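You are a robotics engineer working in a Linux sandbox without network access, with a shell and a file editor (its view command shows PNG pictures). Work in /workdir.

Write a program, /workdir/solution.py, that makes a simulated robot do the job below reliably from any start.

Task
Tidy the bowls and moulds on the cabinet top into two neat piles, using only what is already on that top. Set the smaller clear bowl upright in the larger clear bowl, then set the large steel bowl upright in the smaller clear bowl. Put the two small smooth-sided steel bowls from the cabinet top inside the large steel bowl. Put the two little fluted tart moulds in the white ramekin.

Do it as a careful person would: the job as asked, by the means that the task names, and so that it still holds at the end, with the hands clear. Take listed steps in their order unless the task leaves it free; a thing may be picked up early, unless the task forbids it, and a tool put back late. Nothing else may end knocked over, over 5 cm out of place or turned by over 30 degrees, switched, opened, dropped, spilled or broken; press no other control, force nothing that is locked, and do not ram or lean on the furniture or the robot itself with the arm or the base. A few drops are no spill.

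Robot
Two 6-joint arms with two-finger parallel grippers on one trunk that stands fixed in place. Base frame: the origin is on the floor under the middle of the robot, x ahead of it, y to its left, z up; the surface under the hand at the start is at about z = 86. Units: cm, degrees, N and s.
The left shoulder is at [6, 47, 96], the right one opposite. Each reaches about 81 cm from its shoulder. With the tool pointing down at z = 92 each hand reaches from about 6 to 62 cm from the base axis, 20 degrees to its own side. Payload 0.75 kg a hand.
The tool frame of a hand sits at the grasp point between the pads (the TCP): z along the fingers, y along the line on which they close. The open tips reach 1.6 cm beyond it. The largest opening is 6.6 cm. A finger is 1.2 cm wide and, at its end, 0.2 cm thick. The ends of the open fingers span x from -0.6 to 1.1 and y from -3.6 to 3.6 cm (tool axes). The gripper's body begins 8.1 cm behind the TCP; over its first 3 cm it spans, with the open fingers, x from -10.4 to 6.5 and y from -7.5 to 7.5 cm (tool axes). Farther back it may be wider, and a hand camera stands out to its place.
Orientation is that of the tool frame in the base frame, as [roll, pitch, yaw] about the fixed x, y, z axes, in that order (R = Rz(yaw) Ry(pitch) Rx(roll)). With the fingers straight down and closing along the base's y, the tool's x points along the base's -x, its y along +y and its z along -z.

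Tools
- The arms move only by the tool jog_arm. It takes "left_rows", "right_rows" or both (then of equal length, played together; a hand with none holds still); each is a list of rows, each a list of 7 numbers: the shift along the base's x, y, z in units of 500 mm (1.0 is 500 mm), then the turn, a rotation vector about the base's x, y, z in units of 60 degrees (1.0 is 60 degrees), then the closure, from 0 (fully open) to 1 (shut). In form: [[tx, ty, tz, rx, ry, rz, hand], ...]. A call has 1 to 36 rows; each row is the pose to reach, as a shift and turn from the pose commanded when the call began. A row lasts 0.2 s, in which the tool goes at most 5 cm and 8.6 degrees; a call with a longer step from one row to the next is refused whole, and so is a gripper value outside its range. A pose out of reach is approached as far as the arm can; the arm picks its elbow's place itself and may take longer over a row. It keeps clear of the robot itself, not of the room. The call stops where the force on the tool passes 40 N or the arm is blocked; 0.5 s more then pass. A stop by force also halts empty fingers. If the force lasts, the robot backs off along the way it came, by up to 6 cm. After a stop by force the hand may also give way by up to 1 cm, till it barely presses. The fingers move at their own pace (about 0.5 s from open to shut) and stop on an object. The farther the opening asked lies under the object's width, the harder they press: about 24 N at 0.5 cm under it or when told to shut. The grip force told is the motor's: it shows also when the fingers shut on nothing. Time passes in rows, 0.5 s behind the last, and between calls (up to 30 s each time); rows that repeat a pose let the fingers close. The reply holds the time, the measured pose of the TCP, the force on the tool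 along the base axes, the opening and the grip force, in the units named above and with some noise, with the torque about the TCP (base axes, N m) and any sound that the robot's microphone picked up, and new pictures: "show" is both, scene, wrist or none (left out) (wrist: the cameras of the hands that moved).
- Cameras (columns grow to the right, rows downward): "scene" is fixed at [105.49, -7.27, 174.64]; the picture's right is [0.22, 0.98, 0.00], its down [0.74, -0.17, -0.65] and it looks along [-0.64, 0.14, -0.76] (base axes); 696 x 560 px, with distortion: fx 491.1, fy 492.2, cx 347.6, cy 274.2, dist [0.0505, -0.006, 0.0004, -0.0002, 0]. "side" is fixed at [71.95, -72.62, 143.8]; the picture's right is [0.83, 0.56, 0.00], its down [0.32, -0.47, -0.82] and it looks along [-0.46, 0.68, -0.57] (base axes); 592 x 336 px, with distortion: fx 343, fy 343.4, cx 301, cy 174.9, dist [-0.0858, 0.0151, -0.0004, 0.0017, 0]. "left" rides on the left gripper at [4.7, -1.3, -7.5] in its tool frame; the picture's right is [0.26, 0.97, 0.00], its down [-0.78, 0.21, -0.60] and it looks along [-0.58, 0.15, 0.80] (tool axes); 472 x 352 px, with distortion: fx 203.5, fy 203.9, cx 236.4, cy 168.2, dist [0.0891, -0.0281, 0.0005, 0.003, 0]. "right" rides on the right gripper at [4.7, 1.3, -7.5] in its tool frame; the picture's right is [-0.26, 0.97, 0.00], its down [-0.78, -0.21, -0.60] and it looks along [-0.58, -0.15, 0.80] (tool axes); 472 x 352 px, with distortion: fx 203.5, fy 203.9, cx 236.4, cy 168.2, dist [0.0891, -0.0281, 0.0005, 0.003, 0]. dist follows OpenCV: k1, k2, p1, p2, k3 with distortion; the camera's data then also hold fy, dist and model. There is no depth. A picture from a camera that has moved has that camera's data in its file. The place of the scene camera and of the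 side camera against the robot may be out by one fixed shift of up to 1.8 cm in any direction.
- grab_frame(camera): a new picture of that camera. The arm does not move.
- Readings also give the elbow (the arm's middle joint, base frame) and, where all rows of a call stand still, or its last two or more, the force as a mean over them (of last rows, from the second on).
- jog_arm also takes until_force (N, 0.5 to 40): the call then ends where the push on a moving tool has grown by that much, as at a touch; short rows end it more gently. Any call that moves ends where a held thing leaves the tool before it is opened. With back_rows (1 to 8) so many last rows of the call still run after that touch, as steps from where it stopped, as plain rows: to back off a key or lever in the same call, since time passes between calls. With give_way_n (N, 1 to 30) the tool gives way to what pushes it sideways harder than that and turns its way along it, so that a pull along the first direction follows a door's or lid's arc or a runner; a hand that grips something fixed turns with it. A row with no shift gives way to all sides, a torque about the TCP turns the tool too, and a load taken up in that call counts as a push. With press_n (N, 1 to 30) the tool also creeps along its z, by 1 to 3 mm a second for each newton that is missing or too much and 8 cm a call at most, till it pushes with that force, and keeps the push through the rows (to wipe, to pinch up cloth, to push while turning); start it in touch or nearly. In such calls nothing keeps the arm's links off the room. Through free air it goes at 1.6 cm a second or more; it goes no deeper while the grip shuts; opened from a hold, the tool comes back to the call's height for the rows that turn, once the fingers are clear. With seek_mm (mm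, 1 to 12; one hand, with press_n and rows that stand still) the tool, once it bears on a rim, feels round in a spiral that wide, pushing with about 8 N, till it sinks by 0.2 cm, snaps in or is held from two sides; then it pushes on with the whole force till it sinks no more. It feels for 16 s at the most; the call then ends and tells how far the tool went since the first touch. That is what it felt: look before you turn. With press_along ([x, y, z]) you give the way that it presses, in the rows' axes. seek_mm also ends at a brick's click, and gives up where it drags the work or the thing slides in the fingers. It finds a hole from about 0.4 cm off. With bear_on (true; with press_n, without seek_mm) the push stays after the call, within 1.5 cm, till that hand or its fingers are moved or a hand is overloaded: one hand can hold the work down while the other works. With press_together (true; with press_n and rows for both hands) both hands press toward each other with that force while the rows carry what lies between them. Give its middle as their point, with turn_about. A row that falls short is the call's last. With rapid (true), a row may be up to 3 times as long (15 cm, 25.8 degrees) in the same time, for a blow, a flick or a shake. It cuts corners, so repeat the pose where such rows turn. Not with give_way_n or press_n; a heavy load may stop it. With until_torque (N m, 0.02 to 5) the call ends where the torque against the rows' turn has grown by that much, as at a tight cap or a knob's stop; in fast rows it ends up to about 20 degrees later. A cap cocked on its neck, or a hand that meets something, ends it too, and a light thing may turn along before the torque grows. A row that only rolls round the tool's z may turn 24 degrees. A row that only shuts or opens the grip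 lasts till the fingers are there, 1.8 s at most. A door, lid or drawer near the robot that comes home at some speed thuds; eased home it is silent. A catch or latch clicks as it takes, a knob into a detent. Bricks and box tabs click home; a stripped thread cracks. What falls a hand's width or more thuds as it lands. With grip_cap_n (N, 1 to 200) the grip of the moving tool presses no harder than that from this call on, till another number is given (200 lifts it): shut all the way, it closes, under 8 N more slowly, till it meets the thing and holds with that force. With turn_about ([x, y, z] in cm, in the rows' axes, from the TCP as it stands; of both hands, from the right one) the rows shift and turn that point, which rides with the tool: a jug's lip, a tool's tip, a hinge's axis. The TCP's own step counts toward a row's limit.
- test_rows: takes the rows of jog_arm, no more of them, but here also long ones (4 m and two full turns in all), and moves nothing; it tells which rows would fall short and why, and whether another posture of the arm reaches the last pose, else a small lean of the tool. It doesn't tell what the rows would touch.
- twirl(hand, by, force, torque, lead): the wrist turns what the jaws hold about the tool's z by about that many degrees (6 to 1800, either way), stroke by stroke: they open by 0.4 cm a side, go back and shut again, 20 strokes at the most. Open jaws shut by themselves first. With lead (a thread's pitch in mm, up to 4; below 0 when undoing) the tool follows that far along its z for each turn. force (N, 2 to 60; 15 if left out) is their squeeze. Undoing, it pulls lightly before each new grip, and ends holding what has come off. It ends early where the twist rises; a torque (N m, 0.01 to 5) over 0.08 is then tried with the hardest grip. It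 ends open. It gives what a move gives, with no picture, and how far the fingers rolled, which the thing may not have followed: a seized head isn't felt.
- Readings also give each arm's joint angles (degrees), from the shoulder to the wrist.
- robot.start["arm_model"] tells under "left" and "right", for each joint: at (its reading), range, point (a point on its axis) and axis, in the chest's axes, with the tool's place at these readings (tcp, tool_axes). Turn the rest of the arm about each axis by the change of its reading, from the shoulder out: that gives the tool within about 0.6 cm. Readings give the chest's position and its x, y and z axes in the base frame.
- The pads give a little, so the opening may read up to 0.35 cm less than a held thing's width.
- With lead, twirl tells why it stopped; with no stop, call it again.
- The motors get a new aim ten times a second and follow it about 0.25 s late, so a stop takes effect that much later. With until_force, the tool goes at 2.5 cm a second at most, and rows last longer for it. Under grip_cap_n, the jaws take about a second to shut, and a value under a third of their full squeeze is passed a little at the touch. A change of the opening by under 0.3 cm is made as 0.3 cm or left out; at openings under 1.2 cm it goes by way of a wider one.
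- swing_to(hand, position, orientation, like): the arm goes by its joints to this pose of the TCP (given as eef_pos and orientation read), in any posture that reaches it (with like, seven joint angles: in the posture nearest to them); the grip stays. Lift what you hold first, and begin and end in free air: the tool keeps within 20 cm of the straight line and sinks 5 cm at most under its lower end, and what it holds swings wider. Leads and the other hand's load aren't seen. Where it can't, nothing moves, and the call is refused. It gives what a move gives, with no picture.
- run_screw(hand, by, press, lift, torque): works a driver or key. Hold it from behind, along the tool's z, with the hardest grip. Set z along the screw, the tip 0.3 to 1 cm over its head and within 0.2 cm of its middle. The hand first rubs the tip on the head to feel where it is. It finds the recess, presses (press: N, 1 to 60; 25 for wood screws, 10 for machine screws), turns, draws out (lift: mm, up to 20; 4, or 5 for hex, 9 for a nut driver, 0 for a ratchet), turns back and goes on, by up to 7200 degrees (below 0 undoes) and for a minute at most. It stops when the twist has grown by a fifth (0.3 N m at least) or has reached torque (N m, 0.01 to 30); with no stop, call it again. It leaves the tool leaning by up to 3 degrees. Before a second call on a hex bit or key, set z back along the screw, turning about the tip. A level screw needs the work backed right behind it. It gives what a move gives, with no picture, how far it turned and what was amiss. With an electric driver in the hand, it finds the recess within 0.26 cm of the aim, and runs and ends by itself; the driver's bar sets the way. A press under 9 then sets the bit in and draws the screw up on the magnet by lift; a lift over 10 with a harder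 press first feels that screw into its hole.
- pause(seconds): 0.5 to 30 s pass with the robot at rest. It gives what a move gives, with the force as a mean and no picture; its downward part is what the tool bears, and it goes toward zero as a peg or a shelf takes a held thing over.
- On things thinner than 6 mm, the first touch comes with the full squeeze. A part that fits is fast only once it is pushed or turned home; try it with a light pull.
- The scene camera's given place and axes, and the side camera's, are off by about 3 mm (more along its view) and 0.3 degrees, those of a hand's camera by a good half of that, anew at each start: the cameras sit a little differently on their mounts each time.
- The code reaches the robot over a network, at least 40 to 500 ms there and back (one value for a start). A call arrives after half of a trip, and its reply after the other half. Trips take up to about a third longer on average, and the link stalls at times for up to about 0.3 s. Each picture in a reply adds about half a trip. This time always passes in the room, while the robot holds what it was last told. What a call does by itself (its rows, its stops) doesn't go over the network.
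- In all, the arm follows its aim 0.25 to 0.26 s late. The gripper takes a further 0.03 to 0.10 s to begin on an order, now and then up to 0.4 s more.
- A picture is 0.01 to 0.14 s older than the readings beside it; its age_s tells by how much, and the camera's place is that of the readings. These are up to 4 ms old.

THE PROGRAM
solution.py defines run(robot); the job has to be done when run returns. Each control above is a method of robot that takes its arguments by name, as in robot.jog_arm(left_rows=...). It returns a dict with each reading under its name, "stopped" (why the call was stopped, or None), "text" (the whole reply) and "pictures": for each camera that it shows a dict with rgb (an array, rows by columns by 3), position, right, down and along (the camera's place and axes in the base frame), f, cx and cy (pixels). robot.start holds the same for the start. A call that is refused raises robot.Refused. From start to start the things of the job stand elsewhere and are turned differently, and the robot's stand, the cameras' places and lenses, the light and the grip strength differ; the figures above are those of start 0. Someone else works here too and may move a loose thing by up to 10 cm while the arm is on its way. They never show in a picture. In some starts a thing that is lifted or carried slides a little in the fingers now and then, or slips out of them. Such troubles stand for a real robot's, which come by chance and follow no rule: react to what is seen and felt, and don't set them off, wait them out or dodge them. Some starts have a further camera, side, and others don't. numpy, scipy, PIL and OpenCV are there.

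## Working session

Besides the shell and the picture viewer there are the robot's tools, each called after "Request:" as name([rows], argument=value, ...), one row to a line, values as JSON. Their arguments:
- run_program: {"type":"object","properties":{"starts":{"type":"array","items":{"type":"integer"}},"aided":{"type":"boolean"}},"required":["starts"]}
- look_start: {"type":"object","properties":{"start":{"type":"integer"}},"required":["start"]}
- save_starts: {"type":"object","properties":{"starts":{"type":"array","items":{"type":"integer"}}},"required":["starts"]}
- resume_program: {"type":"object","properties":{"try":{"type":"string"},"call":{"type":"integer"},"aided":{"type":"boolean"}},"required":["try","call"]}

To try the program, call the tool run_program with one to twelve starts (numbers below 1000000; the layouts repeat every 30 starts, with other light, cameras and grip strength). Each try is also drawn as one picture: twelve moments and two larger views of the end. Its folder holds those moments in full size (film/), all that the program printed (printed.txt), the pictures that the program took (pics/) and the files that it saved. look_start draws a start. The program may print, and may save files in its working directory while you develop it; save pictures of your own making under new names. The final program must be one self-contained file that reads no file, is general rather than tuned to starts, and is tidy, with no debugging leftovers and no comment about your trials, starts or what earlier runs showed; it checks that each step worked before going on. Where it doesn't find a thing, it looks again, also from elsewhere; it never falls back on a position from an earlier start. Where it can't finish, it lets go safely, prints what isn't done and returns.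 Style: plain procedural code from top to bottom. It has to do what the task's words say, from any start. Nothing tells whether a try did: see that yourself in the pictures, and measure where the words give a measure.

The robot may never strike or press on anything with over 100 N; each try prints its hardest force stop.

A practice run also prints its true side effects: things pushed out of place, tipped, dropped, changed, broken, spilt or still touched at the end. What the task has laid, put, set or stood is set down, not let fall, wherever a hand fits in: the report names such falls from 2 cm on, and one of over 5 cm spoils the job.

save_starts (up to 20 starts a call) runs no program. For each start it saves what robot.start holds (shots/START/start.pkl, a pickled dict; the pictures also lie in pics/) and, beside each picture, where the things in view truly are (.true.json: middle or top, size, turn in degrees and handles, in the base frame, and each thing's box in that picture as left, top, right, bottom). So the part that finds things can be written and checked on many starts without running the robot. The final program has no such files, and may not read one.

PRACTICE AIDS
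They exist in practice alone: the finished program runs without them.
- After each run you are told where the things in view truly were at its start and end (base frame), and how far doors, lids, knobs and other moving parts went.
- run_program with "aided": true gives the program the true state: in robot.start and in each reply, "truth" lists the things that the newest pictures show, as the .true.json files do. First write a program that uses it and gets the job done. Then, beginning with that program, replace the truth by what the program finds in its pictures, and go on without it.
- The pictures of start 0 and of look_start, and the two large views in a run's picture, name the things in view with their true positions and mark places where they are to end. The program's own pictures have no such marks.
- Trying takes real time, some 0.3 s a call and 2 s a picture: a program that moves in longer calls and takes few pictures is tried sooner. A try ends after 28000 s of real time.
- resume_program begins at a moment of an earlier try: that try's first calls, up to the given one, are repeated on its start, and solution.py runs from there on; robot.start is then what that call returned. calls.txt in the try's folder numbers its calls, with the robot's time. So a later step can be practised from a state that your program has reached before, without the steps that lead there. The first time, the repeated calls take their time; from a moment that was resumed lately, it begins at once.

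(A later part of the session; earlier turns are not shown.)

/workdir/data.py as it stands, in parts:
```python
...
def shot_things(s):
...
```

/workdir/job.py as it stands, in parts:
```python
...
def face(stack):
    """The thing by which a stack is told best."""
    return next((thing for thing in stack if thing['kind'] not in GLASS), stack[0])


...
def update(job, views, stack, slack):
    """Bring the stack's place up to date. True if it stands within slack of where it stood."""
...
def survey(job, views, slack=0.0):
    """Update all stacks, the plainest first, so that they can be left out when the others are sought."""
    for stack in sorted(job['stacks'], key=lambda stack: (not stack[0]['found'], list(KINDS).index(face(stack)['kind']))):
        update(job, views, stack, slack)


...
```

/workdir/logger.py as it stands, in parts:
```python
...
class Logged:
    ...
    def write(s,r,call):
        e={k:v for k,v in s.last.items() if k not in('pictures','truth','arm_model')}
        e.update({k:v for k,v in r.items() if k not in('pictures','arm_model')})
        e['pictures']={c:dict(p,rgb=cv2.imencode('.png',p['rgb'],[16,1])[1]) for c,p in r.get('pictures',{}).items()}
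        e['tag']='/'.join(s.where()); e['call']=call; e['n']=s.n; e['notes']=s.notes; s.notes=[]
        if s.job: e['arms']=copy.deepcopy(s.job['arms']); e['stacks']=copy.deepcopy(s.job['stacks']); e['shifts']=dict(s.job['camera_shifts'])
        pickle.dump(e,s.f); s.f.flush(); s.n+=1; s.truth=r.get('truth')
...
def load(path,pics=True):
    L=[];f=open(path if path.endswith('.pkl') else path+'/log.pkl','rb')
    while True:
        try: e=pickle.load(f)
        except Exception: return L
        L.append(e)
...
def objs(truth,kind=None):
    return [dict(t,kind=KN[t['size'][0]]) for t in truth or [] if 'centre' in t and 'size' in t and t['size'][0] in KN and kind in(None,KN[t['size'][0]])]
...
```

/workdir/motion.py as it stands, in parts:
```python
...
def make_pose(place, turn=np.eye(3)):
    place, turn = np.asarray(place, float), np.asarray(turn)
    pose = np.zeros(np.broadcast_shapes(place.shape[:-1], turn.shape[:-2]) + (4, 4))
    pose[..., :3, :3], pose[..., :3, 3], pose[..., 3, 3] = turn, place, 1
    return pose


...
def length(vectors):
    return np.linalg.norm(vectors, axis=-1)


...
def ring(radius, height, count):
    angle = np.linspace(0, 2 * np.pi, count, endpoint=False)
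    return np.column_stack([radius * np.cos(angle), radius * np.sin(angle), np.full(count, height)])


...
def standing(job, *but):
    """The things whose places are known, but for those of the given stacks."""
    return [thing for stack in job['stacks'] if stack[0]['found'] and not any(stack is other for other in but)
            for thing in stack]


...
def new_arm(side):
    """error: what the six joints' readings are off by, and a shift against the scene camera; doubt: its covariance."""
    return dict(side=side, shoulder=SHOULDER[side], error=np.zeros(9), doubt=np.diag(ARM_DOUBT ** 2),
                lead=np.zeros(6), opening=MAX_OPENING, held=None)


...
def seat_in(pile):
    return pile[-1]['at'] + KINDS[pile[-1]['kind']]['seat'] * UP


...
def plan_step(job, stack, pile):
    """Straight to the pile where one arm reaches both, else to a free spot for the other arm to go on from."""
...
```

```bash
cd /workdir && cat data.py && cat train.py && cat logger.py && cat build.py && cat dev_solution.py && cat mkw.py && ls runs && ls shots | head -3 && ls shots/0
```

```text
from job import *
from logger import *
import json,glob,pickle,os,sys,time
np.set_printoptions(precision=2,suppress=True,linewidth=220)
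def shot_things(s):
    G={};big=None
    for f in glob.glob(f'shots/{s}/pics/*.true.json'):
        T=json.load(open(f))['things']
        for t in objs(T):
            if abs(t['foot_top_z'][0]-86)<.3 and 20<t['centre'][0]<85 and abs(t['centre'][1])<60: G[(t['kind'],tuple(t['centre']))]=dict(kind=t['kind'],at=np.array([*t['centre'][:2],86.]))
        for t in T:
            if t['name']=='glass bowl' and t['size'][0]==8.1: big=t['top']
    G=list(G.values())
    if big and not any(t['kind']=='big' for t in G): G.append(dict(kind='big',at=np.array([*big[:2],86.])))
    return G
def shot(s): return pickle.load(open(f'shots/{s}/start.pkl','rb'))
def project(view,P):
    x,y,z=apply(np.linalg.inv(view['pose']),P).T;return np.column_stack(pixels(view,x/np.maximum(z,.3),y/np.maximum(z,.3)))
def readpose(e,side): return make_pose(e[side+'_eef_pos'],euler('xyz',*e[side+'_orientation']))
def draw(view,items,scale=1,col=None):
    im=cv2.resize(view['picture']['rgb'][:,:,::-1]*(0.6+0.4*view['clear'][...,None]),None,fx=scale,fy=scale,interpolation=cv2.INTER_CUBIC).clip(0,255).astype(np.uint8)
    sp=ring(1,0,36)
    for kind,pose in items:
        r,z,seen=curves(kind,apply(np.linalg.inv(pose),view['pose'][None,:3,3]),sp)
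        for i,c in ((0,(0,255,0)),(1,(0,0,255)),(3,(255,0,255))):
            for a,b in project(view,apply(pose,r[0,i,:,None]*sp+z[0,i,:,None]*UP))[seen[0,i]]:
                if abs(a)<3000 and abs(b)<3000: cv2.circle(im,(int((a+.5)*scale),int((b+.5)*scale)),1,c,-1)
    return im
def moved(x,about):
    x=np.atleast_2d(x)
    return make_pose(about+x[:,:3],Rotation.from_rotvec(x[:,3:6],degrees=True).as_matrix())@make_pose(-about)
def true_items(e):
    return [(t['kind'],make_pose(np.array(t['centre'])-rim(t['kind'])[1]/2*UP),t['tilt']) for t in objs(e.get('truth')) if 20<t['centre'][0]<85 and abs(t['centre'][1])<60 and t['centre'][2]>86]
from data import *
from scipy.optimize import minimize
from scipy.ndimage import maximum_filter
from scipy.special import expit,logsumexp
CON={'mid':'big','steel':'mid','cup':'steel','mould':'ramekin'}
OLD=[f'runs/006_start{s}' for s in(0,2,3,5,9,10,13,15,21,26)]
def chunk(v,k,P): return np.vstack([cues(v,k,P[i:i+1500]) for i in range(0,len(P),1500)])
def close(p,q): return length(p[:2,3]-q[:2,3])<3
def occl(v,items,kind,p0=None):
    v=dict(v,clear=v['clear'].copy())
    if kind in GLASS: v['clear']*=blur(v['picture']['rgb'].max(2),2)<240
    for k,p,_ in items:
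        if k not in GLASS and (not close(p,p0) if p0 is not None else kind in GLASS): hide(v,apply(p,shell_points(k)),2)
    return v
def usable(items,k,p,near):
    mates=[(kk,q) for kk,q,_ in items if q is not p and close(p,q)]
    if k in GLASS: return all(kk in GLASS for kk,q in mates)
    if k in('cup','mould'): return not mates or (near and not any(kk==k and q[2,3]>p[2,3] for kk,q in mates))
    return True
def positives(v,items,kind,rng,near,src):
    out=[]
    for k,p,tl in items:
        ray=v['pose'][:3,3]-p[:3,3];dist=length(ray);ray/=dist
        if k!=kind or tl>(5 if near else 8) or not usable(items,k,p,near) or (near and dist>50) or ray[2]<(.5 if near else .42): continue
        d=rng.normal(size=(70,3))*rng.choice([.15,.35,.7],(70,1));d[0]=0
        if not near: d[:,2]=0
        F=cues(occl(v,items,k,p),k,shifted(p,d+near*1.5*np.outer(d@ray,ray)))
        if F[0,0]>.3: out.append((F,d,src,p))
    return out
def negatives(v,items,kind,w,near):
    c=v['pose'][:3,3];h=max(min(c[2]-86,30),12);box=(c[0]-h,c[0]+h,c[1]-h,c[1]+h) if near else (22,86,-56,56);step=h/32 if near else .7
    xs,ys=np.arange(box[0],box[1],step),np.arange(box[2],box[3],step)
    G=grid(xs,ys,[86.]);vm=occl(v,items,kind);F=chunk(vm,kind,make_pose(G));sc=F@w
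    for k,p,_ in items:
        if k==kind: sc[length(G[:,:2]-p[:2,3])<(2 if p[2,3]<86.3 else 9)]=-99
    sc[F[:,0]<.1]=-99
    m=sc.reshape(len(xs),-1);pk=np.flatnonzero((maximum_filter(m,3)==m).ravel()&(sc>-99));pk=pk[np.argsort(-sc[pk])][:12 if near else 25]
    ok=np.flatnonzero(sc>-99);out=[F[pk],F[np.random.choice(ok,4)]] if len(ok) else [F[:0]]
    for k,p,_ in items:
        if near or kind in('mid','steel'):
            same=[q for kk,q,_ in items if kk==kind and length(q[:2,3]-p[:2,3])<4]
            if (CON.get(kind)==k and not same) or (k==kind in('cup','mould') and len(same)==1 and p[2,3]>86.25):
                F=cues(vm,kind,shifted(p,np.random.normal(size=(300,3))*[.5,.5,0]+KINDS[k]['seat']*UP));out.append(F[np.argsort(-F@w)[:2]])
    return np.vstack(out)
def fit(Pos,N,lam=1.0,l2=.006):
    A=np.array([p[0] for p in Pos]).astype(float);D=np.array([p[1] for p in Pos]);N=N.astype(float)
    T=np.exp(-.5*(D**2).sum(2)/.13**2);T/=T.sum(1,keepdims=True);P=np.einsum('nk,nkf->nf',T,A)
    def f(w):
        sp=P@w;sn=N@w;vp=P[:,0];vn=np.maximum(N[:,0],.3)
        a=np.logaddexp(0,4*vp-sp);b=np.logaddexp(0,sn+2*vn);S=A@w;Z=logsumexp(S,1)
        g=-expit(4*vp-sp)@P+.25*expit(sn+2*vn)@N+lam*(np.einsum('nk,nkf->f',np.exp(S-Z[:,None]),A)-P.sum(0))
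        return (a.sum()+.25*b.sum()+lam*(Z-sp).sum())/len(P)+l2*w@w/20,g/len(P)+l2*w/10
    return minimize(f,np.zeros(A.shape[2]),jac=True,method='L-BFGS-B').x
def report(k,Pos,Neg,w):
    sp=np.array([(p[0]@w).max() for p in Pos]);e=np.array([length(p[1][(p[0]@w).argmax()]) for p in Pos]);sn=np.sort(Neg@w)[::-1]
    print(k,len(sp),'pos',np.percentile(sp,[0,2,10,50]).round(1),'neg',sn[[0,3,10,50]].round(1),'err',np.percentile(e,[50,90,99]).round(2).tolist(),flush=True)
def refit(v,items,W,c,sig,x0,near,spread):
    vv=dict(v,pose=np.linalg.inv(moved(x0,c)[0])@v['pose'])
    use=[(k,p,occl(vv,items,k,p)['clear']) for k,p,tl in items if tl<5 and usable(items,k,p,near)]
    use=[(k,p,m) for k,p,m in use if cues(dict(vv,clear=m),k,p[None])[0,0]>.1]
    if not use: return x0,0
    sc,x=climb(lambda X:sum(np.logaddexp(cues(dict(v,clear=m),k,moved(X+x0,c)@p)@W[k],-5) for k,p,m in use)-.5*(((X+x0)/sig)**2).sum(1),np.diag((sig*spread)**2));return x+x0,sc
def far_views(C,W,runs,redo):
    sig=np.array([.8,.8,.8,.2,.2,.2]);done=set()
    def fin(key,cam,p,items,e):
        v=make_view(p,cam);c=v['pose'][:3,3]
        for s in SHOULDER: hide_arm(v,readpose(e,s),np.array(e[s+'_elbow']),SHOULDER[s])
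        if key not in C or (redo and key not in done): C[key]=refit(v,items,W,c,sig,C.get(key,np.zeros(6)),False,.4 if key in C else 1)[0]
        done.add(key);v['pose']=np.linalg.inv(moved(C[key],c)[0])@v['pose'];return v
    for s in sorted(map(int,os.listdir('shots'))):
        S=shot(s);items=[(t['kind'],make_pose(t['at']),0) for t in shot_things(s)]
        for cam in('scene','side'):
            if cam in S['pictures']: yield (s,cam),fin((s,cam),cam,S['pictures'][cam],items,S),items
    for run in runs:
        for e in load(run):
            for cam in('scene','side'):
                old=e['tag']=='survey' and not(run[-6:]=='start0' and 170<e['n']<360)
                if cam in e['pictures'] and (old or e['tag'].endswith('join_pile/fixed_views') or e['tag']=='take_stock/fixed_views' and e['n']<6):
                    items=true_items(e)
                    if len(items)>=6: yield (run,e['n'],cam),fin((run,cam),cam,pic(e,cam),items,e),items
def near_views(C,W,runs,redo):
    O=pickle.load(open('wfit2.pkl','rb'));sig=np.array([.7,.7,.7,3,3,3])
    for run in runs:
        L=load(run)
        for e in L:
            for side in SHOULDER:
                key=(run,e['n'])
                if side not in e['pictures'] or not e['n']: continue
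                if run in OLD and (e['tag'] not in('dest','hover','entry','after') or key not in O or max(s[1] for s in O[key]['ss'])<4): continue
                if run not in OLD and e['arms'][side]['held']: continue
                v=make_view(pic(e,side),side);hand=readpose(e,side);hide_fingers(v,hand,e[side+'_opening']);items=true_items(e);c=hand[:3,3]
                if key not in C:
                    if run in OLD: C[key]=O[key]['x']
                    else:
                        arm=dict(e['arms'][side],error=L[e['n']+1]['arms'][side]['error']);M=hand@np.linalg.inv(hand_pose(arm))
                        x0=np.r_[apply(M,c[None])[0]-c,Rotation.from_matrix(M[:3,:3]).as_rotvec(degrees=True)];x0[:2]+=frame_shift(L)
                        C[key]=refit(v,items,W,c,sig*2,x0,True,.25)[0]
                elif redo: C[key]=refit(v,items,W,c,sig*1.5,C[key],True,.2)[0]
                v['pose']=np.linalg.inv(moved(C[key],c)[0])@v['pose'];yield key,v,items
def frame_shift(L):
    e=[e for e in L if 'overlook' in e['tag']][0];T=true_items([e for e in L if 'scene' in e['pictures'] and e['n']][0])
    return np.median([min((s[0]['at'][:2]-p[:2,3] for k,p,_ in T if k==s[0]['kind']),key=length,default=np.zeros(2)) for s in e['stacks']],0)
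if __name__=='__main__':
    m=sys.argv[1];near=m=='hand';rng=np.random.default_rng(0);runs=OLD+sorted(r for g in sys.argv[2:] for r in glob.glob(f'runs/{g}*'))
    if os.path.exists(f'w_{m}.pkl'): W,_,_,C=pickle.load(open(f'w_{m}.pkl','rb'))
    else:
        C=pickle.load(open('fit_near.pkl' if near else 'fit_far.pkl','rb'))[3];W={k:np.array([-15,16,14,0,0,8,0,0,0,0,0,0,0,6,3,0,8*(k in GLASS),0,0,-12.]) for k in KINDS}
    Neg={k:[] for k in KINDS}
    for rnd in range(3):
        Pos={k:[] for k in KINDS}
        for i,(key,v,items) in enumerate((near_views if near else far_views)(C,W,runs,rnd==1)):
            for k in KINDS:
                Pos[k]+=positives(v,items,k,rng,near,key)
                if i%3==rnd: Neg[k].append(negatives(v,items,k,W[k],near))
        for k in KINDS:
            W[k]=fit(Pos[k],np.vstack(Neg[k]))
            if rnd==2: report(k,Pos[k],np.vstack(Neg[k]),W[k])
    pickle.dump((W,Pos,Neg,C),open(f'w_{m}.pkl','wb'))
import pickle, cv2, numpy as np, sys, copy
KN={20.0:'big',17.0:'mid',13.0:'steel',8.0:'ramekin',7.6:'cup',6.4:'mould'}
class Logged:
    def __init__(s,robot):
        s.r=robot; s.start=robot.start; s.Refused=robot.Refused; s.f=open('log.pkl','wb'); s.n=0; s.job=None; s.notes=[]
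        s.last=robot.start; s.write(robot.start,None)
    def where(s):
        f=sys._getframe(2);o=[]
        while f:
            if 'job' in f.f_locals and isinstance(f.f_locals['job'],dict): s.job=f.f_locals['job'];o.append(f.f_code.co_name)
            f=f.f_back
        return [n for n in o[::-1] if n not in('run','add_to_pile','transfer','play','wrapper')]
    def write(s,r,call):
        e={k:v for k,v in s.last.items() if k not in('pictures','truth','arm_model')}
        e.update({k:v for k,v in r.items() if k not in('pictures','arm_model')})
        e['pictures']={c:dict(p,rgb=cv2.imencode('.png',p['rgb'],[16,1])[1]) for c,p in r.get('pictures',{}).items()}
        e['tag']='/'.join(s.where()); e['call']=call; e['n']=s.n; e['notes']=s.notes; s.notes=[]
        if s.job: e['arms']=copy.deepcopy(s.job['arms']); e['stacks']=copy.deepcopy(s.job['stacks']); e['shifts']=dict(s.job['camera_shifts'])
        pickle.dump(e,s.f); s.f.flush(); s.n+=1; s.truth=r.get('truth')
    def jog_arm(s,**k):
        r=s.r.jog_arm(**k); s.last=r; s.write(r,k); return r
    def grab_frame(s,**k):
        r=s.r.grab_frame(**k); s.write(r,k); return r
def load(path,pics=True):
    L=[];f=open(path if path.endswith('.pkl') else path+'/log.pkl','rb')
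    while True:
        try: e=pickle.load(f)
        except Exception: return L
        L.append(e)
def pic(e,cam):
    p=e['pictures'][cam]; return dict(p,rgb=cv2.imdecode(p['rgb'],1))
def objs(truth,kind=None):
    return [dict(t,kind=KN[t['size'][0]]) for t in truth or [] if 'centre' in t and 'size' in t and t['size'][0] in KN and kind in(None,KN[t['size'][0]])]
def watched(module,R,names):
    def slim(x):
        if isinstance(x,dict): return {k:slim(v) for k,v in x.items() if k in('kind','at','found','cost','grip','pick','put','spot','side','error','confirmed','pose','arm','seat')}
        if isinstance(x,(list,tuple)): return [slim(v) for v in x]
        return copy.deepcopy(x) if isinstance(x,(np.ndarray,np.generic,float,int,str,bool,type(None))) else None
    def wrap(name,f):
        def wrapper(*a):
            before=slim(a);r=f(*a);R.notes.append(dict(f=name,before=before,after=slim(a),r=slim(r),by=sys._getframe(1).f_code.co_name));return r
        return wrapper
    for n in names: setattr(module,n,wrap(n,getattr(module,n)))
import re,sys,shutil
m=open('motion.py').read();s=open('sight.py').read();j=open('job.py').read();w=open('weights.py').read()
cut=lambda t:(t[:t.index('# -----')],t[t.index('# -----'):])
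(mh,mb),(sh,sb),(jh,jb)=cut(m),cut(s),cut(j)
strip=lambda h:'\n'.join(l for l in h.split('\n') if not l.startswith('from ')).strip('\n')
out='\n\n'.join([mh.rstrip('\n'),strip(jh),strip(sh),w.strip('\n')])+'\n\n\n'+'\n\n\n'.join(x.strip('\n') for x in(mb,sb,jb))+'\n'
open('built.py','w').write(out)
shutil.copy('built.py' if sys.argv[1:]==['final'] else 'dev_solution.py','solution.py')
print(len(out.split('\n')),'lines; longest',max(map(len,out.split('\n'))))
import sys; sys.path.insert(0,'/workdir')
import importlib.util, logger
def run(robot):
    spec=importlib.util.spec_from_file_location('built','/workdir/built.py');B=importlib.util.module_from_spec(spec);spec.loader.exec_module(B)
    R=logger.Logged(robot)
    logger.watched(B,R,'climb sight best_near locate measure_grip plan_step pick_up put_down lower carry join_pile'.split())
    try: B.run(R)
    finally: R.write({},None)
import pickle,numpy as np
s='''# What each cue counts toward the log odds of a thing. For its outline, near rim, inner wall and inner
# floor in turn: being in sight, an edge along it, texture, light. Then, across the outline: the step in
# tint, the step in light and its size, and the texture outside.
WEIGHTS = {
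'''
for m in('fixed','hand'):
    W=pickle.load(open(f'w_{m}.pkl','rb'))[0];s+=f"    '{m}': {{\n"
    for k,w in W.items(): s+=f"        '{k}': [{', '.join(str(int(x)) for x in np.round(w))}],\n"
    s+='    },\n'
open('weights.py','w').write(s+'}\n');print(s)
003_start0
004_start0
005_start1
005_start2
005_start8
006_start0
006_start10
006_start13
006_start15
006_start2
006_start21
006_start26
006_start3
006_start5
006_start9
0
1
10
pics
start.pkl
```

```bash
cd /workdir && python3 -c "
from data import *
L=load('runs/006_start3')
for e in L[:400]:
    if e['pictures']:
        print(e['n'],e['tag'],list(e['pictures']),[(t['kind']) for t in objs(e.get('truth'))], len(e.get('things') or []))
" | head -40; python3 -c "
from data import *
L=load('runs/006_start3')
e=L[1]
print(e.keys())
print(e.get('things'))
print([t for t in L[0]['truth']][:30])
" | cut -c1-3000
```

```text
0 start ['scene', 'right', 'left', 'side'] ['mid', 'steel', 'cup', 'cup', 'mould', 'mould', 'ramekin', 'big'] 0
3 survey ['scene'] ['mid', 'steel', 'cup', 'cup', 'mould', 'mould', 'ramekin'] 8
4 survey ['side'] ['mid', 'steel', 'cup', 'cup', 'mould', 'mould', 'ramekin'] 8
6 dest ['left'] ['mid', 'steel', 'cup', 'cup', 'mould', 'mould', 'big', 'ramekin'] 8
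8 hover ['left'] ['mid', 'steel', 'cup', 'cup', 'mould', 'mould', 'big', 'ramekin'] 8
13 entry ['left'] ['mid', 'steel', 'cup', 'cup', 'mould', 'mould', 'big', 'ramekin'] 8
19 gripped ['left'] ['mid', 'steel', 'cup', 'cup', 'mould', 'mould', 'big', 'ramekin'] 8
21 lifted ['left'] ['mid', 'steel', 'cup', 'cup', 'mould', 'mould', 'big', 'ramekin'] 8
22 lifted ['scene'] ['mid', 'steel', 'cup', 'cup', 'mould', 'mould', 'big', 'ramekin'] 8
25 gate ['left'] ['mid', 'steel', 'cup', 'cup', 'mould', 'mould', 'big', 'ramekin'] 8
26 gate ['scene'] ['mid', 'steel', 'cup', 'cup', 'mould', 'mould', 'big', 'ramekin'] 8
30 down ['left'] ['mid', 'steel', 'cup', 'cup', 'mould', 'mould', 'big', 'ramekin'] 8
33 after ['left'] ['mid', 'steel', 'cup', 'cup', 'mould', 'mould', 'big', 'ramekin'] 8
35 survey ['scene'] ['mid', 'steel', 'cup', 'cup', 'mould', 'mould', 'ramekin'] 8
36 survey ['side'] ['mid', 'steel', 'cup', 'cup', 'mould', 'mould', 'ramekin'] 8
38 dest ['right'] ['mid', 'steel', 'cup', 'cup', 'mould', 'mould', 'big', 'ramekin'] 8
40 hover ['right'] ['mid', 'steel', 'cup', 'cup', 'mould', 'mould', 'big', 'ramekin'] 8
44 entry ['right'] ['mid', 'steel', 'cup', 'cup', 'mould', 'mould', 'big', 'ramekin'] 8
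50 gripped ['right'] ['mid', 'steel', 'cup', 'cup', 'mould', 'mould', 'big', 'ramekin'] 8
52 lifted ['right'] ['mid', 'steel', 'cup', 'cup', 'mould', 'mould', 'big', 'ramekin'] 8
53 lifted ['scene'] ['mid', 'steel', 'cup', 'cup', 'mould', 'mould', 'big', 'ramekin'] 8
58 gate ['right'] ['mid', 'steel', 'cup', 'cup', 'mould', 'mould', 'big', 'ramekin'] 8
59 gate ['scene'] ['mid', 'steel', 'cup', 'cup', 'mould', 'mould', 'big', 'ramekin'] 8
64 down ['right'] ['mid', 'steel', 'cup', 'cup', 'mould', 'mould', 'big', 'ramekin'] 8
67 after ['right'] ['mid', 'steel', 'cup', 'cup', 'mould', 'mould', 'big', 'ramekin'] 8
69 survey ['scene'] ['mid', 'steel', 'cup', 'cup', 'mould', 'mould', 'ramekin'] 8
70 survey ['side'] ['mid', 'steel', 'cup', 'cup', 'mould', 'mould', 'ramekin'] 8
72 dest ['right'] ['mid', 'steel', 'cup', 'cup', 'mould', 'mould', 'big', 'ramekin'] 8
74 hover ['right'] ['mid', 'steel', 'cup', 'cup', 'mould', 'mould', 'ramekin', 'big'] 8
77 entry ['right'] ['mid', 'steel', 'cup', 'cup', 'mould', 'mould', 'ramekin', 'big'] 8
83 gripped ['right'] ['mid', 'steel', 'cup', 'cup', 'mould', 'mould', 'ramekin', 'big'] 8
85 lifted ['right'] ['mid', 'steel', 'cup', 'cup', 'mould', 'mould', 'ramekin', 'big'] 8
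86 lifted ['scene'] ['mid', 'steel', 'cup', 'cup', 'mould', 'mould', 'ramekin', 'big'] 8
88 gate ['right'] ['mid', 'steel', 'cup', 'cup', 'mould', 'mould', 'big', 'ramekin'] 8
89 gate ['scene'] ['mid', 'steel', 'cup', 'cup', 'mould', 'mould', 'big', 'ramekin'] 8
92 down ['right'] ['mid', 'steel', 'cup', 'cup', 'mould', 'mould', 'big', 'ramekin'] 8
95 after ['right'] ['mid', 'steel', 'cup', 'cup', 'mould', 'mould', 'big', 'ramekin'] 8
97 survey ['scene'] ['mid', 'steel', 'cup', 'cup', 'mould', 'mould', 'ramekin'] 8
98 survey ['side'] ['mid', 'steel', 'cup', 'cup', 'mould', 'mould', 'ramekin'] 8
100 dest ['left'] ['mid', 'steel', 'cup', 'cup', 'mould', 'mould', 'big', 'ramekin'] 8
dict_keys(['stopped', 'text', 'clock', 'left_eef_pos', 'left_orientation', 'left_ft_force', 'left_wrist_torque', 'left_opening', 'left_finger_force', 'left_joint angles', 'left_elbow', 'right_eef_pos', 'right_orientation', 'right_ft_force', 'right_wrist_torque', 'right_opening', 'right_finger_force', 'right_joint angles', 'right_elbow', "left joints allow a turn about the tool's z of", 'chest position', 'chest axes', 'truth', 'pictures', 'tag', 'call', 'n', 'extra', 'arms', 'things'])
[{'kind': 'big', 'centre': array([54.7, -4.6, 90. ]), 'at': array([54.7, -4.6, 86. ]), 'tilt': 0, 'true': {'name': 'clear bowl', 'centre': [54.7, -4.6, 90.0], 'size': [20.0, 20.0, 8.1], 'yaw': -98.0, 'tilt': 0, 'foot_top_z': [86.0, 94.1], 'kind': 'big'}}, {'kind': 'mid', 'centre': array([56.4, 24.5, 89.4]), 'at': array([56.4, 24.5, 86. ]), 'tilt': 0, 'true': {'name': 'clear bowl', 'centre': [56.4, 24.5, 89.4], 'size': [17.0, 17.0, 6.9], 'yaw': -45.0, 'tilt': 0, 'foot_top_z': [86.0, 92.9], 'kind': 'mid'}}, {'kind': 'steel', 'centre': array([ 57.9, -25.1,  89. ]), 'at': array([ 57.9, -25.1,  86. ]), 'tilt': 0, 'true':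 {'name': 'issue bowl', 'centre': [57.9, -25.1, 89.0], 'size': [13.0, 13.0, 6.1], 'yaw': -89.0, 'tilt': 0, 'foot_top_z': [86.0, 92.1], 'kind': 'steel'}}, {'kind': 'ram', 'centre': array([ 32.8, -12.5,  88.5]), 'at': array([ 32.8, -12.5,  86. ]), 'tilt': 0, 'true': {'name': 'ramekin', 'centre': [32.8, -12.5, 88.5], 'size': [8.0, 8.2, 5.0], 'yaw': -82.0, 'tilt': 0, 'foot_top_z': [86.0, 91.0], 'kind': 'ram'}}, {'kind': 'cup', 'centre': array([34.1, 14.3, 87.7]), 'at': array([34.1, 14.3, 86. ]), 'tilt': 0, 'true': {'name': 'small steel bowl', 'centre': [34.1, 14.3, 87.7], 'size': [7.6, 7.8, 3.4], 'yaw': 145.0, 'tilt': 0, 'foot_top_z': [86.0, 89.4], 'kind': 'cup'}}, {'kind': 'cup', 'centre': array([37.4, 28.8, 87.7]), 'at': array([37.4, 28.8, 86. ]), 'tilt': 0, 'true': {'name': 'small steel bowl', 'centre': [37.4, 28.8, 87.7], 'size': [7.6, 7.8, 3.4], 'yaw': -118.0, 'tilt': 0, 'foot_top_z': [86.0, 89.4], 'kind': 'cup'}}, {'kind': 'mould', 'centre': array([36.4, -0.7, 87.4]), 'at': array([36.4, -0.7, 86. ]), 'tilt': 0, 'true': {'name': 'tart mould', 'centre': [36.4, -0.7, 87.4], 'size': [6.4, 5.5, 2.7], 'yaw': 73.0, 'tilt': 0, 'foot_top_z': [86.0, 88.7], 'kind': 'mould'}}, {'kind': 'mould', 'centre': array([ 34.5, -33.1,  87.4]), 'at': array([ 34.5, -33.1,  86. ]), 'tilt': 0, 'true': {'name': 'tart mould', 'centre': [34.5, -33.1, 87.4], 'size': [6.4, 5.5, 2.7], 'yaw': 145.0, 'tilt': 0, 'foot_top_z': [86.0, 88.7], 'kind': 'mould'}}]
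[{'name': 'clear bowl', 'centre': [56.4, 24.5, 89.4], 'size': [17.0, 17.0, 6.9], 'yaw': -45.0, 'tilt': 0, 'foot_top_z': [86.0, 92.9]}, {'name': 'glass bowl', 'top': [54.7, -4.6, 86.4], 'size': [8.1, 8.1], 'yaw': -98.0}, {'name': 'issue bowl', 'centre': [57.9, -25.1, 89.0], 'size': [13.0, 13.0, 6.1], 'yaw': -89.0, 'tilt': 0, 'foot_top_z': [86.0, 92.1]}, {'name': 'glass bowl', 'top': [56.4, 24.5, 86.4], 'size': [7.0, 7.0], 'yaw': -45.0}, {'name': 'small steel bowl', 'centre': [34.1, 14.3, 87.7], 'size': [7.6, 7.8, 3.4], 'yaw': 145.0, 'tilt': 0, 'foot_top_z': [86.0, 89.4]}, {'name': 'store bowl', 'top': [57.9, -25.1, 86.4], 'size': [5.7, 5.7], 'yaw': -89.0}, {'name': 'small steel bowl', 'centre': [37.4, 28.8, 87.7], 'size': [7.6, 7.8, 3.4], 'yaw': -118.0, 'tilt': 0, 'foot_top_z': [86.0, 89.4]}, {'name': 'tart mould', 'centre': [36.4, -0.7, 87.4], 'size': [6.4, 5.5, 2.7], 'yaw': 73.0, 'tilt': 0, 'foot_top_z': [86.0, 88.7]}, {'name': 'ramekin', 'top': [32.8, -12.3, 86.4], 'size': [4.9, 4.9], 'yaw': -82.0}, {'name': 'tart mould', 'centre': [34.5, -33.1, 87.4], 'size': [6.4, 5.5, 2.7], 'yaw': 145.0, 'tilt': 0, 'foot_top_z': [86.0, 88.7]}, {'name': 'ramekin', 'centre': [32.8, -12.5, 88.5], 'size': [8.0, 8.2, 5.0], 'yaw': -82.0, 'tilt': 0, 'foot_top_z': [86.0, 91.0]}, {'name': 'clear bowl', 'centre': [54.7, -4.6, 90.0], 'size': [20.0, 20.0, 8.1], 'yaw': -98.0, 'tilt': 0, 'foot_top_z': [86.0, 94.1]}, {'name': 'baking cabinet drawer five', 'centre': [44.9, -4.0, 71.1], 'handles': [[26.8, -4.0, 73.0]], 'moves': 'slides', 'axis': [-1.0, 0.0, 0.0], 'now': 0.0, 'shut_open': [0.0, 36.8]}]
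```

```bash
cd /workdir && python3 - <<'E'
import re
s=open('data.py').read()
s=s[:s.index('def true_items')]+'''def true_things(e):
    T=[t for t in objs(e.get('truth')) if 20<t['centre'][0]<85 and abs(t['centre'][1])<60 and t['centre'][2]>86]
    for t in e.get('truth') or []:
        for name,size,kind in(('glass bowl',8.1,'big'),('ramekin',4.9,'ramekin')):
            if 'top' in t and t['name']==name and t['size'][0]==size and not any(x['kind']==kind for x in T):
                T.append(dict(kind=kind,centre=[*t['top'][:2],86+rim(kind)[1]/2],tilt=0))
    return T
_load=load
def load(run):
    L=_load(run);last={}
    for e in L:
        T=true_things(e)
        if not e.get('truth'): e['T']=[t for k in last for t in last[k]];continue
        for k in KINDS:
            now=[t for t in T if t['kind']==k]
            old=list(last.get(k,[]))
            for t in now:
                if old: old.pop(int(np.argmin([length(np.subtract(o['centre'],t['centre'])) for o in old])))
            last[k]=now+[dict(o,stale=True) for o in old][:(2 if k in('cup','mould') else 1)-len(now)]
        e['T']=[t for k in last for t in last[k]]
    return L
def true_items(e):
    return [(t['kind'],make_pose(np.array(t['centre'])-rim(t['kind'])[1]/2*UP),t['tilt']) for t in e['T']]
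'''
open('data.py','w').write(s)
E
python3 -c "
from data import *
for r in glob.glob('runs/006*'):
    L=load(r);n=0;m=0
    for e in L:
        if e['pictures']:
            n+=1;m+=any(t.get('stale') for t in e['T'])
            if len(e['T'])!=8: print(r,e['n'],len(e['T']))
    print(r,n,m)
"
rm -f w_fixed.pkl w_hand.pkl; export OMP_NUM_THREADS=1 OPENBLAS_NUM_THREADS=1; (python3 train.py fixed > /tmp/tf.txt 2>&1 &  python3 train.py hand > /tmp/th.txt 2>&1; wait); cat /tmp/tf.txt /tmp/th.txt
```

```text
runs/006_start26 75 0
runs/006_start2 109 0
runs/006_start5 75 0
runs/006_start9 80 6
runs/006_start0 111 0
runs/006_start3 75 4
runs/006_start10 75 8
runs/006_start15 111 0
runs/006_start21 97 4
runs/006_start13 75 0
ramekin 223 pos [ 2.3  5.4  6.1 11.8] neg [ 1.3  0.  -0.7 -1.4] err [0.19, 0.36, 0.52]
steel 212 pos [ 1.9  4.2  6.3 11.5] neg [ 3.   1.8  0.  -0.9] err [0.18, 0.35, 0.51]
cup 261 pos [-8.3  0.7  4.1  9.1] neg [ 5.3  2.4  1.1 -0.5] err [0.19, 0.4, 0.62]
mould 362 pos [-5.3  0.9  3.6  7.8] neg [5.4 2.  1.3 0.1] err [0.11, 0.28, 0.74]
big 108 pos [-3.3 -2.   3.2  9.6] neg [ 3.7  2.4  0.6 -0.8] err [0.11, 0.23, 0.35]
mid 103 pos [-3.2 -0.3  2.  10.1] neg [ 3.2  2.9  0.7 -0.9] err [0.11, 0.25, 0.79]
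ramekin 68 pos [-3.  -1.1  2.4  7. ] neg [ 1.8  0.8  0.2 -1. ] err [0.04, 0.25, 0.36]
steel 73 pos [-7.4 -4.4  2.6  9. ] neg [ 1.1  0.5  0.  -0.4] err [0.0, 0.25, 0.4]
cup 109 pos [-5.2 -0.8  2.4  5.8] neg [8.  6.1 4.3 0.7] err [0.0, 0.31, 0.99]
mould 99 pos [-11.2  -3.    0.4   5.5] neg [4.6 3.6 2.7 0.4] err [0.0, 0.29, 1.91]
big 10 pos [-7.4 -6.1 -0.7  3.1] neg [ 0.5  0.2 -0.6 -1.8] err [0.04, 0.58, 0.96]
mid 30 pos [-3.5 -3.  -1.1  1.7] neg [ 1.7  0.5  0.1 -0.8] err [0.0, 0.32, 1.01]
```

```bash
cd /workdir && python3 mkw.py >/dev/null && python3 - <<'E'
s=open('job.py').read()
s=s.replace('''    for stack in sorted(job['stacks'], key=lambda stack: (not stack[0]['found'], list(KINDS).index(face(stack)['kind']))):
        update(job, views, stack, slack)
''','''    order = list(KINDS)
    for stack in sorted(job['stacks'], key=lambda stack: (not stack[0]['found'], order.index(face(stack)['kind']))):
        if not any(stack is arm['held'] for arm in job['arms'].values()):
            update(job, views, stack, slack)
''')
open('job.py','w').write(s)
E
cat > t_plan.py <<'E'
from data import *
def layout(s):
    T=shot_things(s)
    job=dict(arms={side:new_arm(side) for side in SHOULDER},stacks=[[dict(t,found=True,tries=0)] for t in T])
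    rims=[t['at']+ring(rim(t['kind'])[0],0,16) for t in standing(job)]
    job['known_top']=cv2.convexHull(np.vstack(rims+[[[50,0,TOP]]])[:,:2].astype(np.float32))
    return job
def sim(s):
    job=layout(s);o=[];t0=time.time()
    for base,contents in PILES.items():
        pile=next(x for x in job['stacks'] if x[0]['kind']==base)
        for kind in contents:
            for _ in range(3):
                loose=sorted([x for x in job['stacks'] if x[0]['kind']==kind],key=lambda x:length(x[0]['at']-pile[0]['at']))
                st=loose[0];p=plan_step(job,st,pile)
                if not p: o.append(kind+' FAIL');break
                tw=np.degrees(np.arcsin(p['grip'][2,0]))
                o.append(f"{kind[:2]}{p['arm']['side'][0].upper()}{'' if p['pile'] else '*'}{p['cost']:.1f}/{tw:.0f}")
                if p['pile']:
                    st[0]['at']=seat_in(pile);pile.append(st[0]);job['stacks']=[x for x in job['stacks'] if x is not st];break
                st[0]['at']=p['spot']
    print(s,' '.join(o),f'{time.time()-t0:.0f}s',flush=True)
if __name__=='__main__':
    for s in eval(sys.argv[1]): sim(s)
E
export OMP_NUM_THREADS=1 OPENBLAS_NUM_THREADS=1; python3 t_plan.py 'range(15)' > /tmp/a.txt 2>&1 & python3 t_plan.py 'range(15,30)' > /tmp/b.txt 2>&1; wait; cat /tmp/a.txt /tmp/b.txt
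```

```text
0 miL2.3/-39 stR0.1/0 cuR1.6/28 cuL2.3/40 moR1.7/0 moR1.0/0 1s
1 miL3.1/39 stR1.3/-28 cuR2.1/-28 cuL3.2/40 moR1.8/0 moR1.0/0 2s
2 miL1.8/-27 stR*2.8/0 stL1.8/28 cuL2.7/28 cuL1.5/40 moR1.6/0 moL1.1/0 2s
3 miL2.2/-39 stR0.6/15 cuR1.8/28 cuL2.0/40 moR1.8/0 moR0.9/0 1s
4 miL*5.1/0 miR4.1/39 stR2.6/40 cuR3.9/40 cuL*3.7/0 cuR2.7/40 moR1.8/0 moR1.0/0 4s
5 miL3.6/39 stR1.5/28 cuR2.3/28 cuR1.5/40 moR1.6/0 moR0.9/0 2s
6 miL0.6/0 stR1.5/28 cuL1.3/-28 cuL0.7/-28 moR1.6/0 moR0.9/0 1s
7 miL1.5/27 stR0.8/-15 cuR1.4/-28 cuL1.4/40 moR1.6/0 moR0.9/0 2s
8 miL1.1/-15 stR2.9/40 cuL1.7/28 cuL1.0/28 moR1.7/0 moR0.9/0 2s
9 miL2.3/-39 stR0.1/0 cuR0.9/-15 cuL2.3/40 moR1.6/0 moR1.0/0 2s
10 miL1.4/-27 stR2.5/-40 cuL2.2/28 cuL1.4/-40 moR1.6/0 moR0.9/0 2s
11 miL1.5/27 stR0.8/-15 cuR1.4/-28 cuL1.4/40 moR1.7/0 moR1.0/0 2s
12 miL0.6/0 stR1.5/28 cuL1.3/-28 cuL0.7/-28 moR1.6/0 moR0.9/0 1s
13 miL1.8/27 stR2.0/-40 cuL2.6/28 cuL1.5/40 moR1.6/0 moR1.0/0 2s
14 miL1.5/27 stR0.8/-15 cuR1.4/-28 cuL1.4/40 moR1.6/0 moR1.1/0 2s
15 miL2.3/-39 stR1.6/-28 cuR2.5/28 cuL2.2/40 moR1.6/0 moR0.9/0 2s
16 miL1.8/27 stR2.4/-40 cuL2.6/28 cuL1.4/40 moR1.6/0 moL1.1/0 1s
17 miL2.1/-27 stR0.7/-15 cuR1.4/-28 cuR1.5/40 moR1.8/0 moR1.1/0 2s
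18 miL0.6/0 stR1.5/28 cuL1.3/-28 cuL0.7/-28 moR1.6/0 moR0.9/0 1s
19 miL1.5/27 stR0.8/-15 cuR1.4/-28 cuL1.4/40 moR1.8/0 moR0.9/0 2s
20 miL2.0/-27 stR*3.1/-40 stL2.0/-40 cuL2.9/40 cuL1.7/40 moL2.2/14 moR0.9/0 3s
21 miL*3.6/0 miR2.6/-39 stR1.9/28 cuR2.8/28 cuL*2.6/0 cuR1.6/40 moR1.7/0 moR0.9/0 3s
22 miL1.8/27 stR3.5/40 cuL2.8/28 cuL1.5/40 moR1.8/0 moR1.0/0 2s
23 miL0.6/0 stR1.5/28 cuL1.3/-28 cuL0.7/-28 moR1.6/0 moR1.0/0 1s
24 miL1.5/27 stR0.8/-15 cuR1.4/-28 cuL1.4/40 moR1.6/0 moR1.1/0 2s
25 miL2.2/-39 stR1.6/-28 cuR2.4/28 cuL2.0/40 moR1.6/0 moR1.0/0 2s
26 miL1.5/27 stR0.8/-15 cuL2.2/28 cuL1.4/40 moR1.8/0 moR1.0/0 2s
27 miL1.9/-27 stR1.1/28 cuL2.8/28 cuL1.6/40 moR1.6/0 moR0.9/0 2s
28 miL0.6/0 stR3.6/-40 cuL1.4/-28 cuL0.7/-28 moR1.6/0 moR1.0/0 1s
29 miL2.1/-27 stR*3.0/0 stL2.0/-40 cuL2.9/40 cuL1.7/40 moR1.7/0 moR0.9/0 3s
```

```bash
cd /workdir && python3 build.py
```

```text
976 lines; longest 122
```

Request:
run_program(starts=[3,36], aided=true)

```text
start 3: the program ran to its end; ended at 297 s after 187 calls; force stops 0; side effects: none; picture: runs/007_start3/film.png
truly, at the start (base frame, cm): clear bowl middle [56.4, 24.5, 89.4], turned -45.0 degrees; glass bowl top [54.7, -4.6, 86.4], turned -98.0 degrees; issue bowl middle [57.9, -25.1, 89.0], turned -89.0 degrees; glass bowl top [56.4, 24.5, 86.4], turned -45.0 degrees; small steel bowl middle [34.1, 14.3, 87.7], turned 145.0 degrees; store bowl top [57.9, -25.1, 86.4], turned -89.0 degrees; small steel bowl middle [37.4, 28.8, 87.7], turned -118.0 degrees; tart mould middle [36.4, -0.7, 87.4], turned 73.0 degrees; ramekin top [32.8, -12.3, 86.4], turned -82.0 degrees; tart mould middle [34.5, -33.1, 87.4], turned 145.0 degrees; ramekin middle [32.8, -12.5, 88.5], turned -82.0 degrees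; clear bowl middle [54.7, -4.6, 90.0], turned -98.0 degrees; baking cabinet drawer five middle [44.9, -4.0, 71.1], slid to 0.0 (shut 0.0, open 36.8)
truly, at the end (base frame, cm): clear bowl middle [53.3, -4.7, 89.8], turned -51.0 degrees; glass bowl top [53.7, -4.7, 86.4], turned -97.0 degrees; issue bowl middle [53.0, -5.1, 89.8], turned -83.0 degrees; glass bowl top [53.3, -4.7, 86.8], turned -51.0 degrees; small steel bowl middle [52.9, -4.8, 88.9], turned 123.0 degrees; store bowl top [53.0, -5.1, 87.2], turned -83.0 degrees; small steel bowl middle [52.8, -5.2, 92.1], turned -136.0 degrees; tart mould middle [32.5, -12.6, 87.8], turned 74.0 degrees; ramekin top [32.5, -12.6, 86.4], turned -81.0 degrees; tart mould middle [32.5, -12.6, 89.4], turned 7.0 degrees; tea towel middle [57.1, -54.9, 86.1], its own corners [[74.8, -75.7, 86.1], [71.7, -33.5, 86.1], [40.1, -34.8, 86.1], [43.2, -77.0, 86.2]], 100% lying open; ramekin middle [32.5, -12.8, 88.5], turned -81.0 degrees; baking cabinet drawer nine middle [44.9, -46.0, 71.1], slid to 0.0 (shut 0.0, open 36.8)
truly, parts that move: baking cabinet drawer five slides from 0 (shut) to 368 (open) mm: 0 at the start, 0 to 0 on the way, 0 at the end; baking cabinet drawer nine slides from 0 (shut) to 368 (open) mm: 0 at the start, 0 to 0 on the way, 0 at the end; baking cabinet drawer one slides from 0 (shut) to 368 (open) mm: 0 at the start, 0 to 0 on the way, 0 at the end; baking cabinet drawer ten slides from 0 (shut) to 368 (open) mm: 0 at the start, 0 to 0 on the way, 0 at the end

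start 36: the program ran to its end; ended at 176 s after 112 calls; force stops 0; side effects: glass bowl was pushed out of place; glass bowl is still touched; glass bowl was dropped, not set down; glass bowl was dropped, not set down; clear bowl was let fall 18 cm into its place; picture: runs/007_start36/film.png
truly, at the start (base frame, cm): clear bowl middle [53.5, 30.6, 89.4], turned -14.0 degrees; glass bowl top [53.0, 3.0, 86.4], turned 90.0 degrees; issue bowl middle [58.2, -18.4, 89.0], turned -85.0 degrees; glass bowl top [53.5, 30.6, 86.4], turned -14.0 degrees; small steel bowl middle [34.4, 13.7, 87.7], turned -117.0 degrees; store bowl top [58.2, -18.4, 86.4], turned -85.0 degrees; small steel bowl middle [36.0, 38.0, 87.7], turned -39.0 degrees; tart mould middle [32.2, -0.3, 87.4], turned 81.0 degrees; ramekin top [36.3, -11.0, 86.4], turned -79.0 degrees; tart mould middle [44.0, -24.3, 87.4], turned 25.0 degrees; ramekin middle [36.3, -11.2, 88.5], turned -79.0 degrees; clear bowl middle [53.0, 3.0, 90.0], turned 90.0 degrees
truly, at the end (base frame, cm): clear bowl middle [25.2, 50.4, 88.8], turned 80.0 degrees; glass bowl top [26.7, 50.3, 85.6], turned 158.0 degrees; issue bowl middle [58.2, -18.4, 89.0], turned -85.0 degrees; glass bowl top [26.2, 50.4, 85.9], turned 80.0 degrees; small steel bowl middle [34.4, 13.7, 87.7], turned -117.0 degrees; store bowl top [58.2, -18.4, 86.4], turned -85.0 degrees; small steel bowl middle [36.0, 38.0, 87.7], turned -39.0 degrees; tart mould middle [35.7, -11.3, 87.8], turned 82.0 degrees; ramekin top [35.7, -11.5, 86.4], turned -78.0 degrees; tart mould middle [35.8, -11.3, 89.3], turned 15.0 degrees; clear bowl middle [25.5, 50.3, 89.1], turned 158.0 degrees; tea towel middle [57.1, -49.9, 86.1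], its own corners [[74.8, -70.7, 86.1], [71.7, -28.5, 86.1], [40.1, -29.8, 86.1], [43.2, -72.0, 86.2]], 100% lying open; ramekin middle [35.8, -11.7, 88.5], turned -78.0 degrees; baking cabinet drawer nine middle [44.9, -41.0, 71.1], slid to 0.0 (shut 0.0, open 36.8); baking cabinet drawer one middle [44.9, 43.0, 71.1], slid to 0.0 (shut 0.0, open 36.8)
truly, parts that move: baking cabinet drawer one slides from 0 (shut) to 368 (open) mm: 0 at the start, 0 to 0 on the way, 0 at the end; baking cabinet drawer nine slides from 0 (shut) to 368 (open) mm: 0 at the start, 0 to 0 on the way, 0 at the end; baking cabinet drawer five slides from 0 (shut) to 368 (open) mm: 0 at the start, 0 to 0 on the way, 0 at the end
A smaller clear bowl was set into its pile, but could not be made out there.
Not done: a large steel bowl is not in the pile on the larger clear bowl.
Not done: a small steel bowl is not in the pile on the larger clear bowl.
Not done: a small steel bowl is not in the pile on the larger clear bowl.
```

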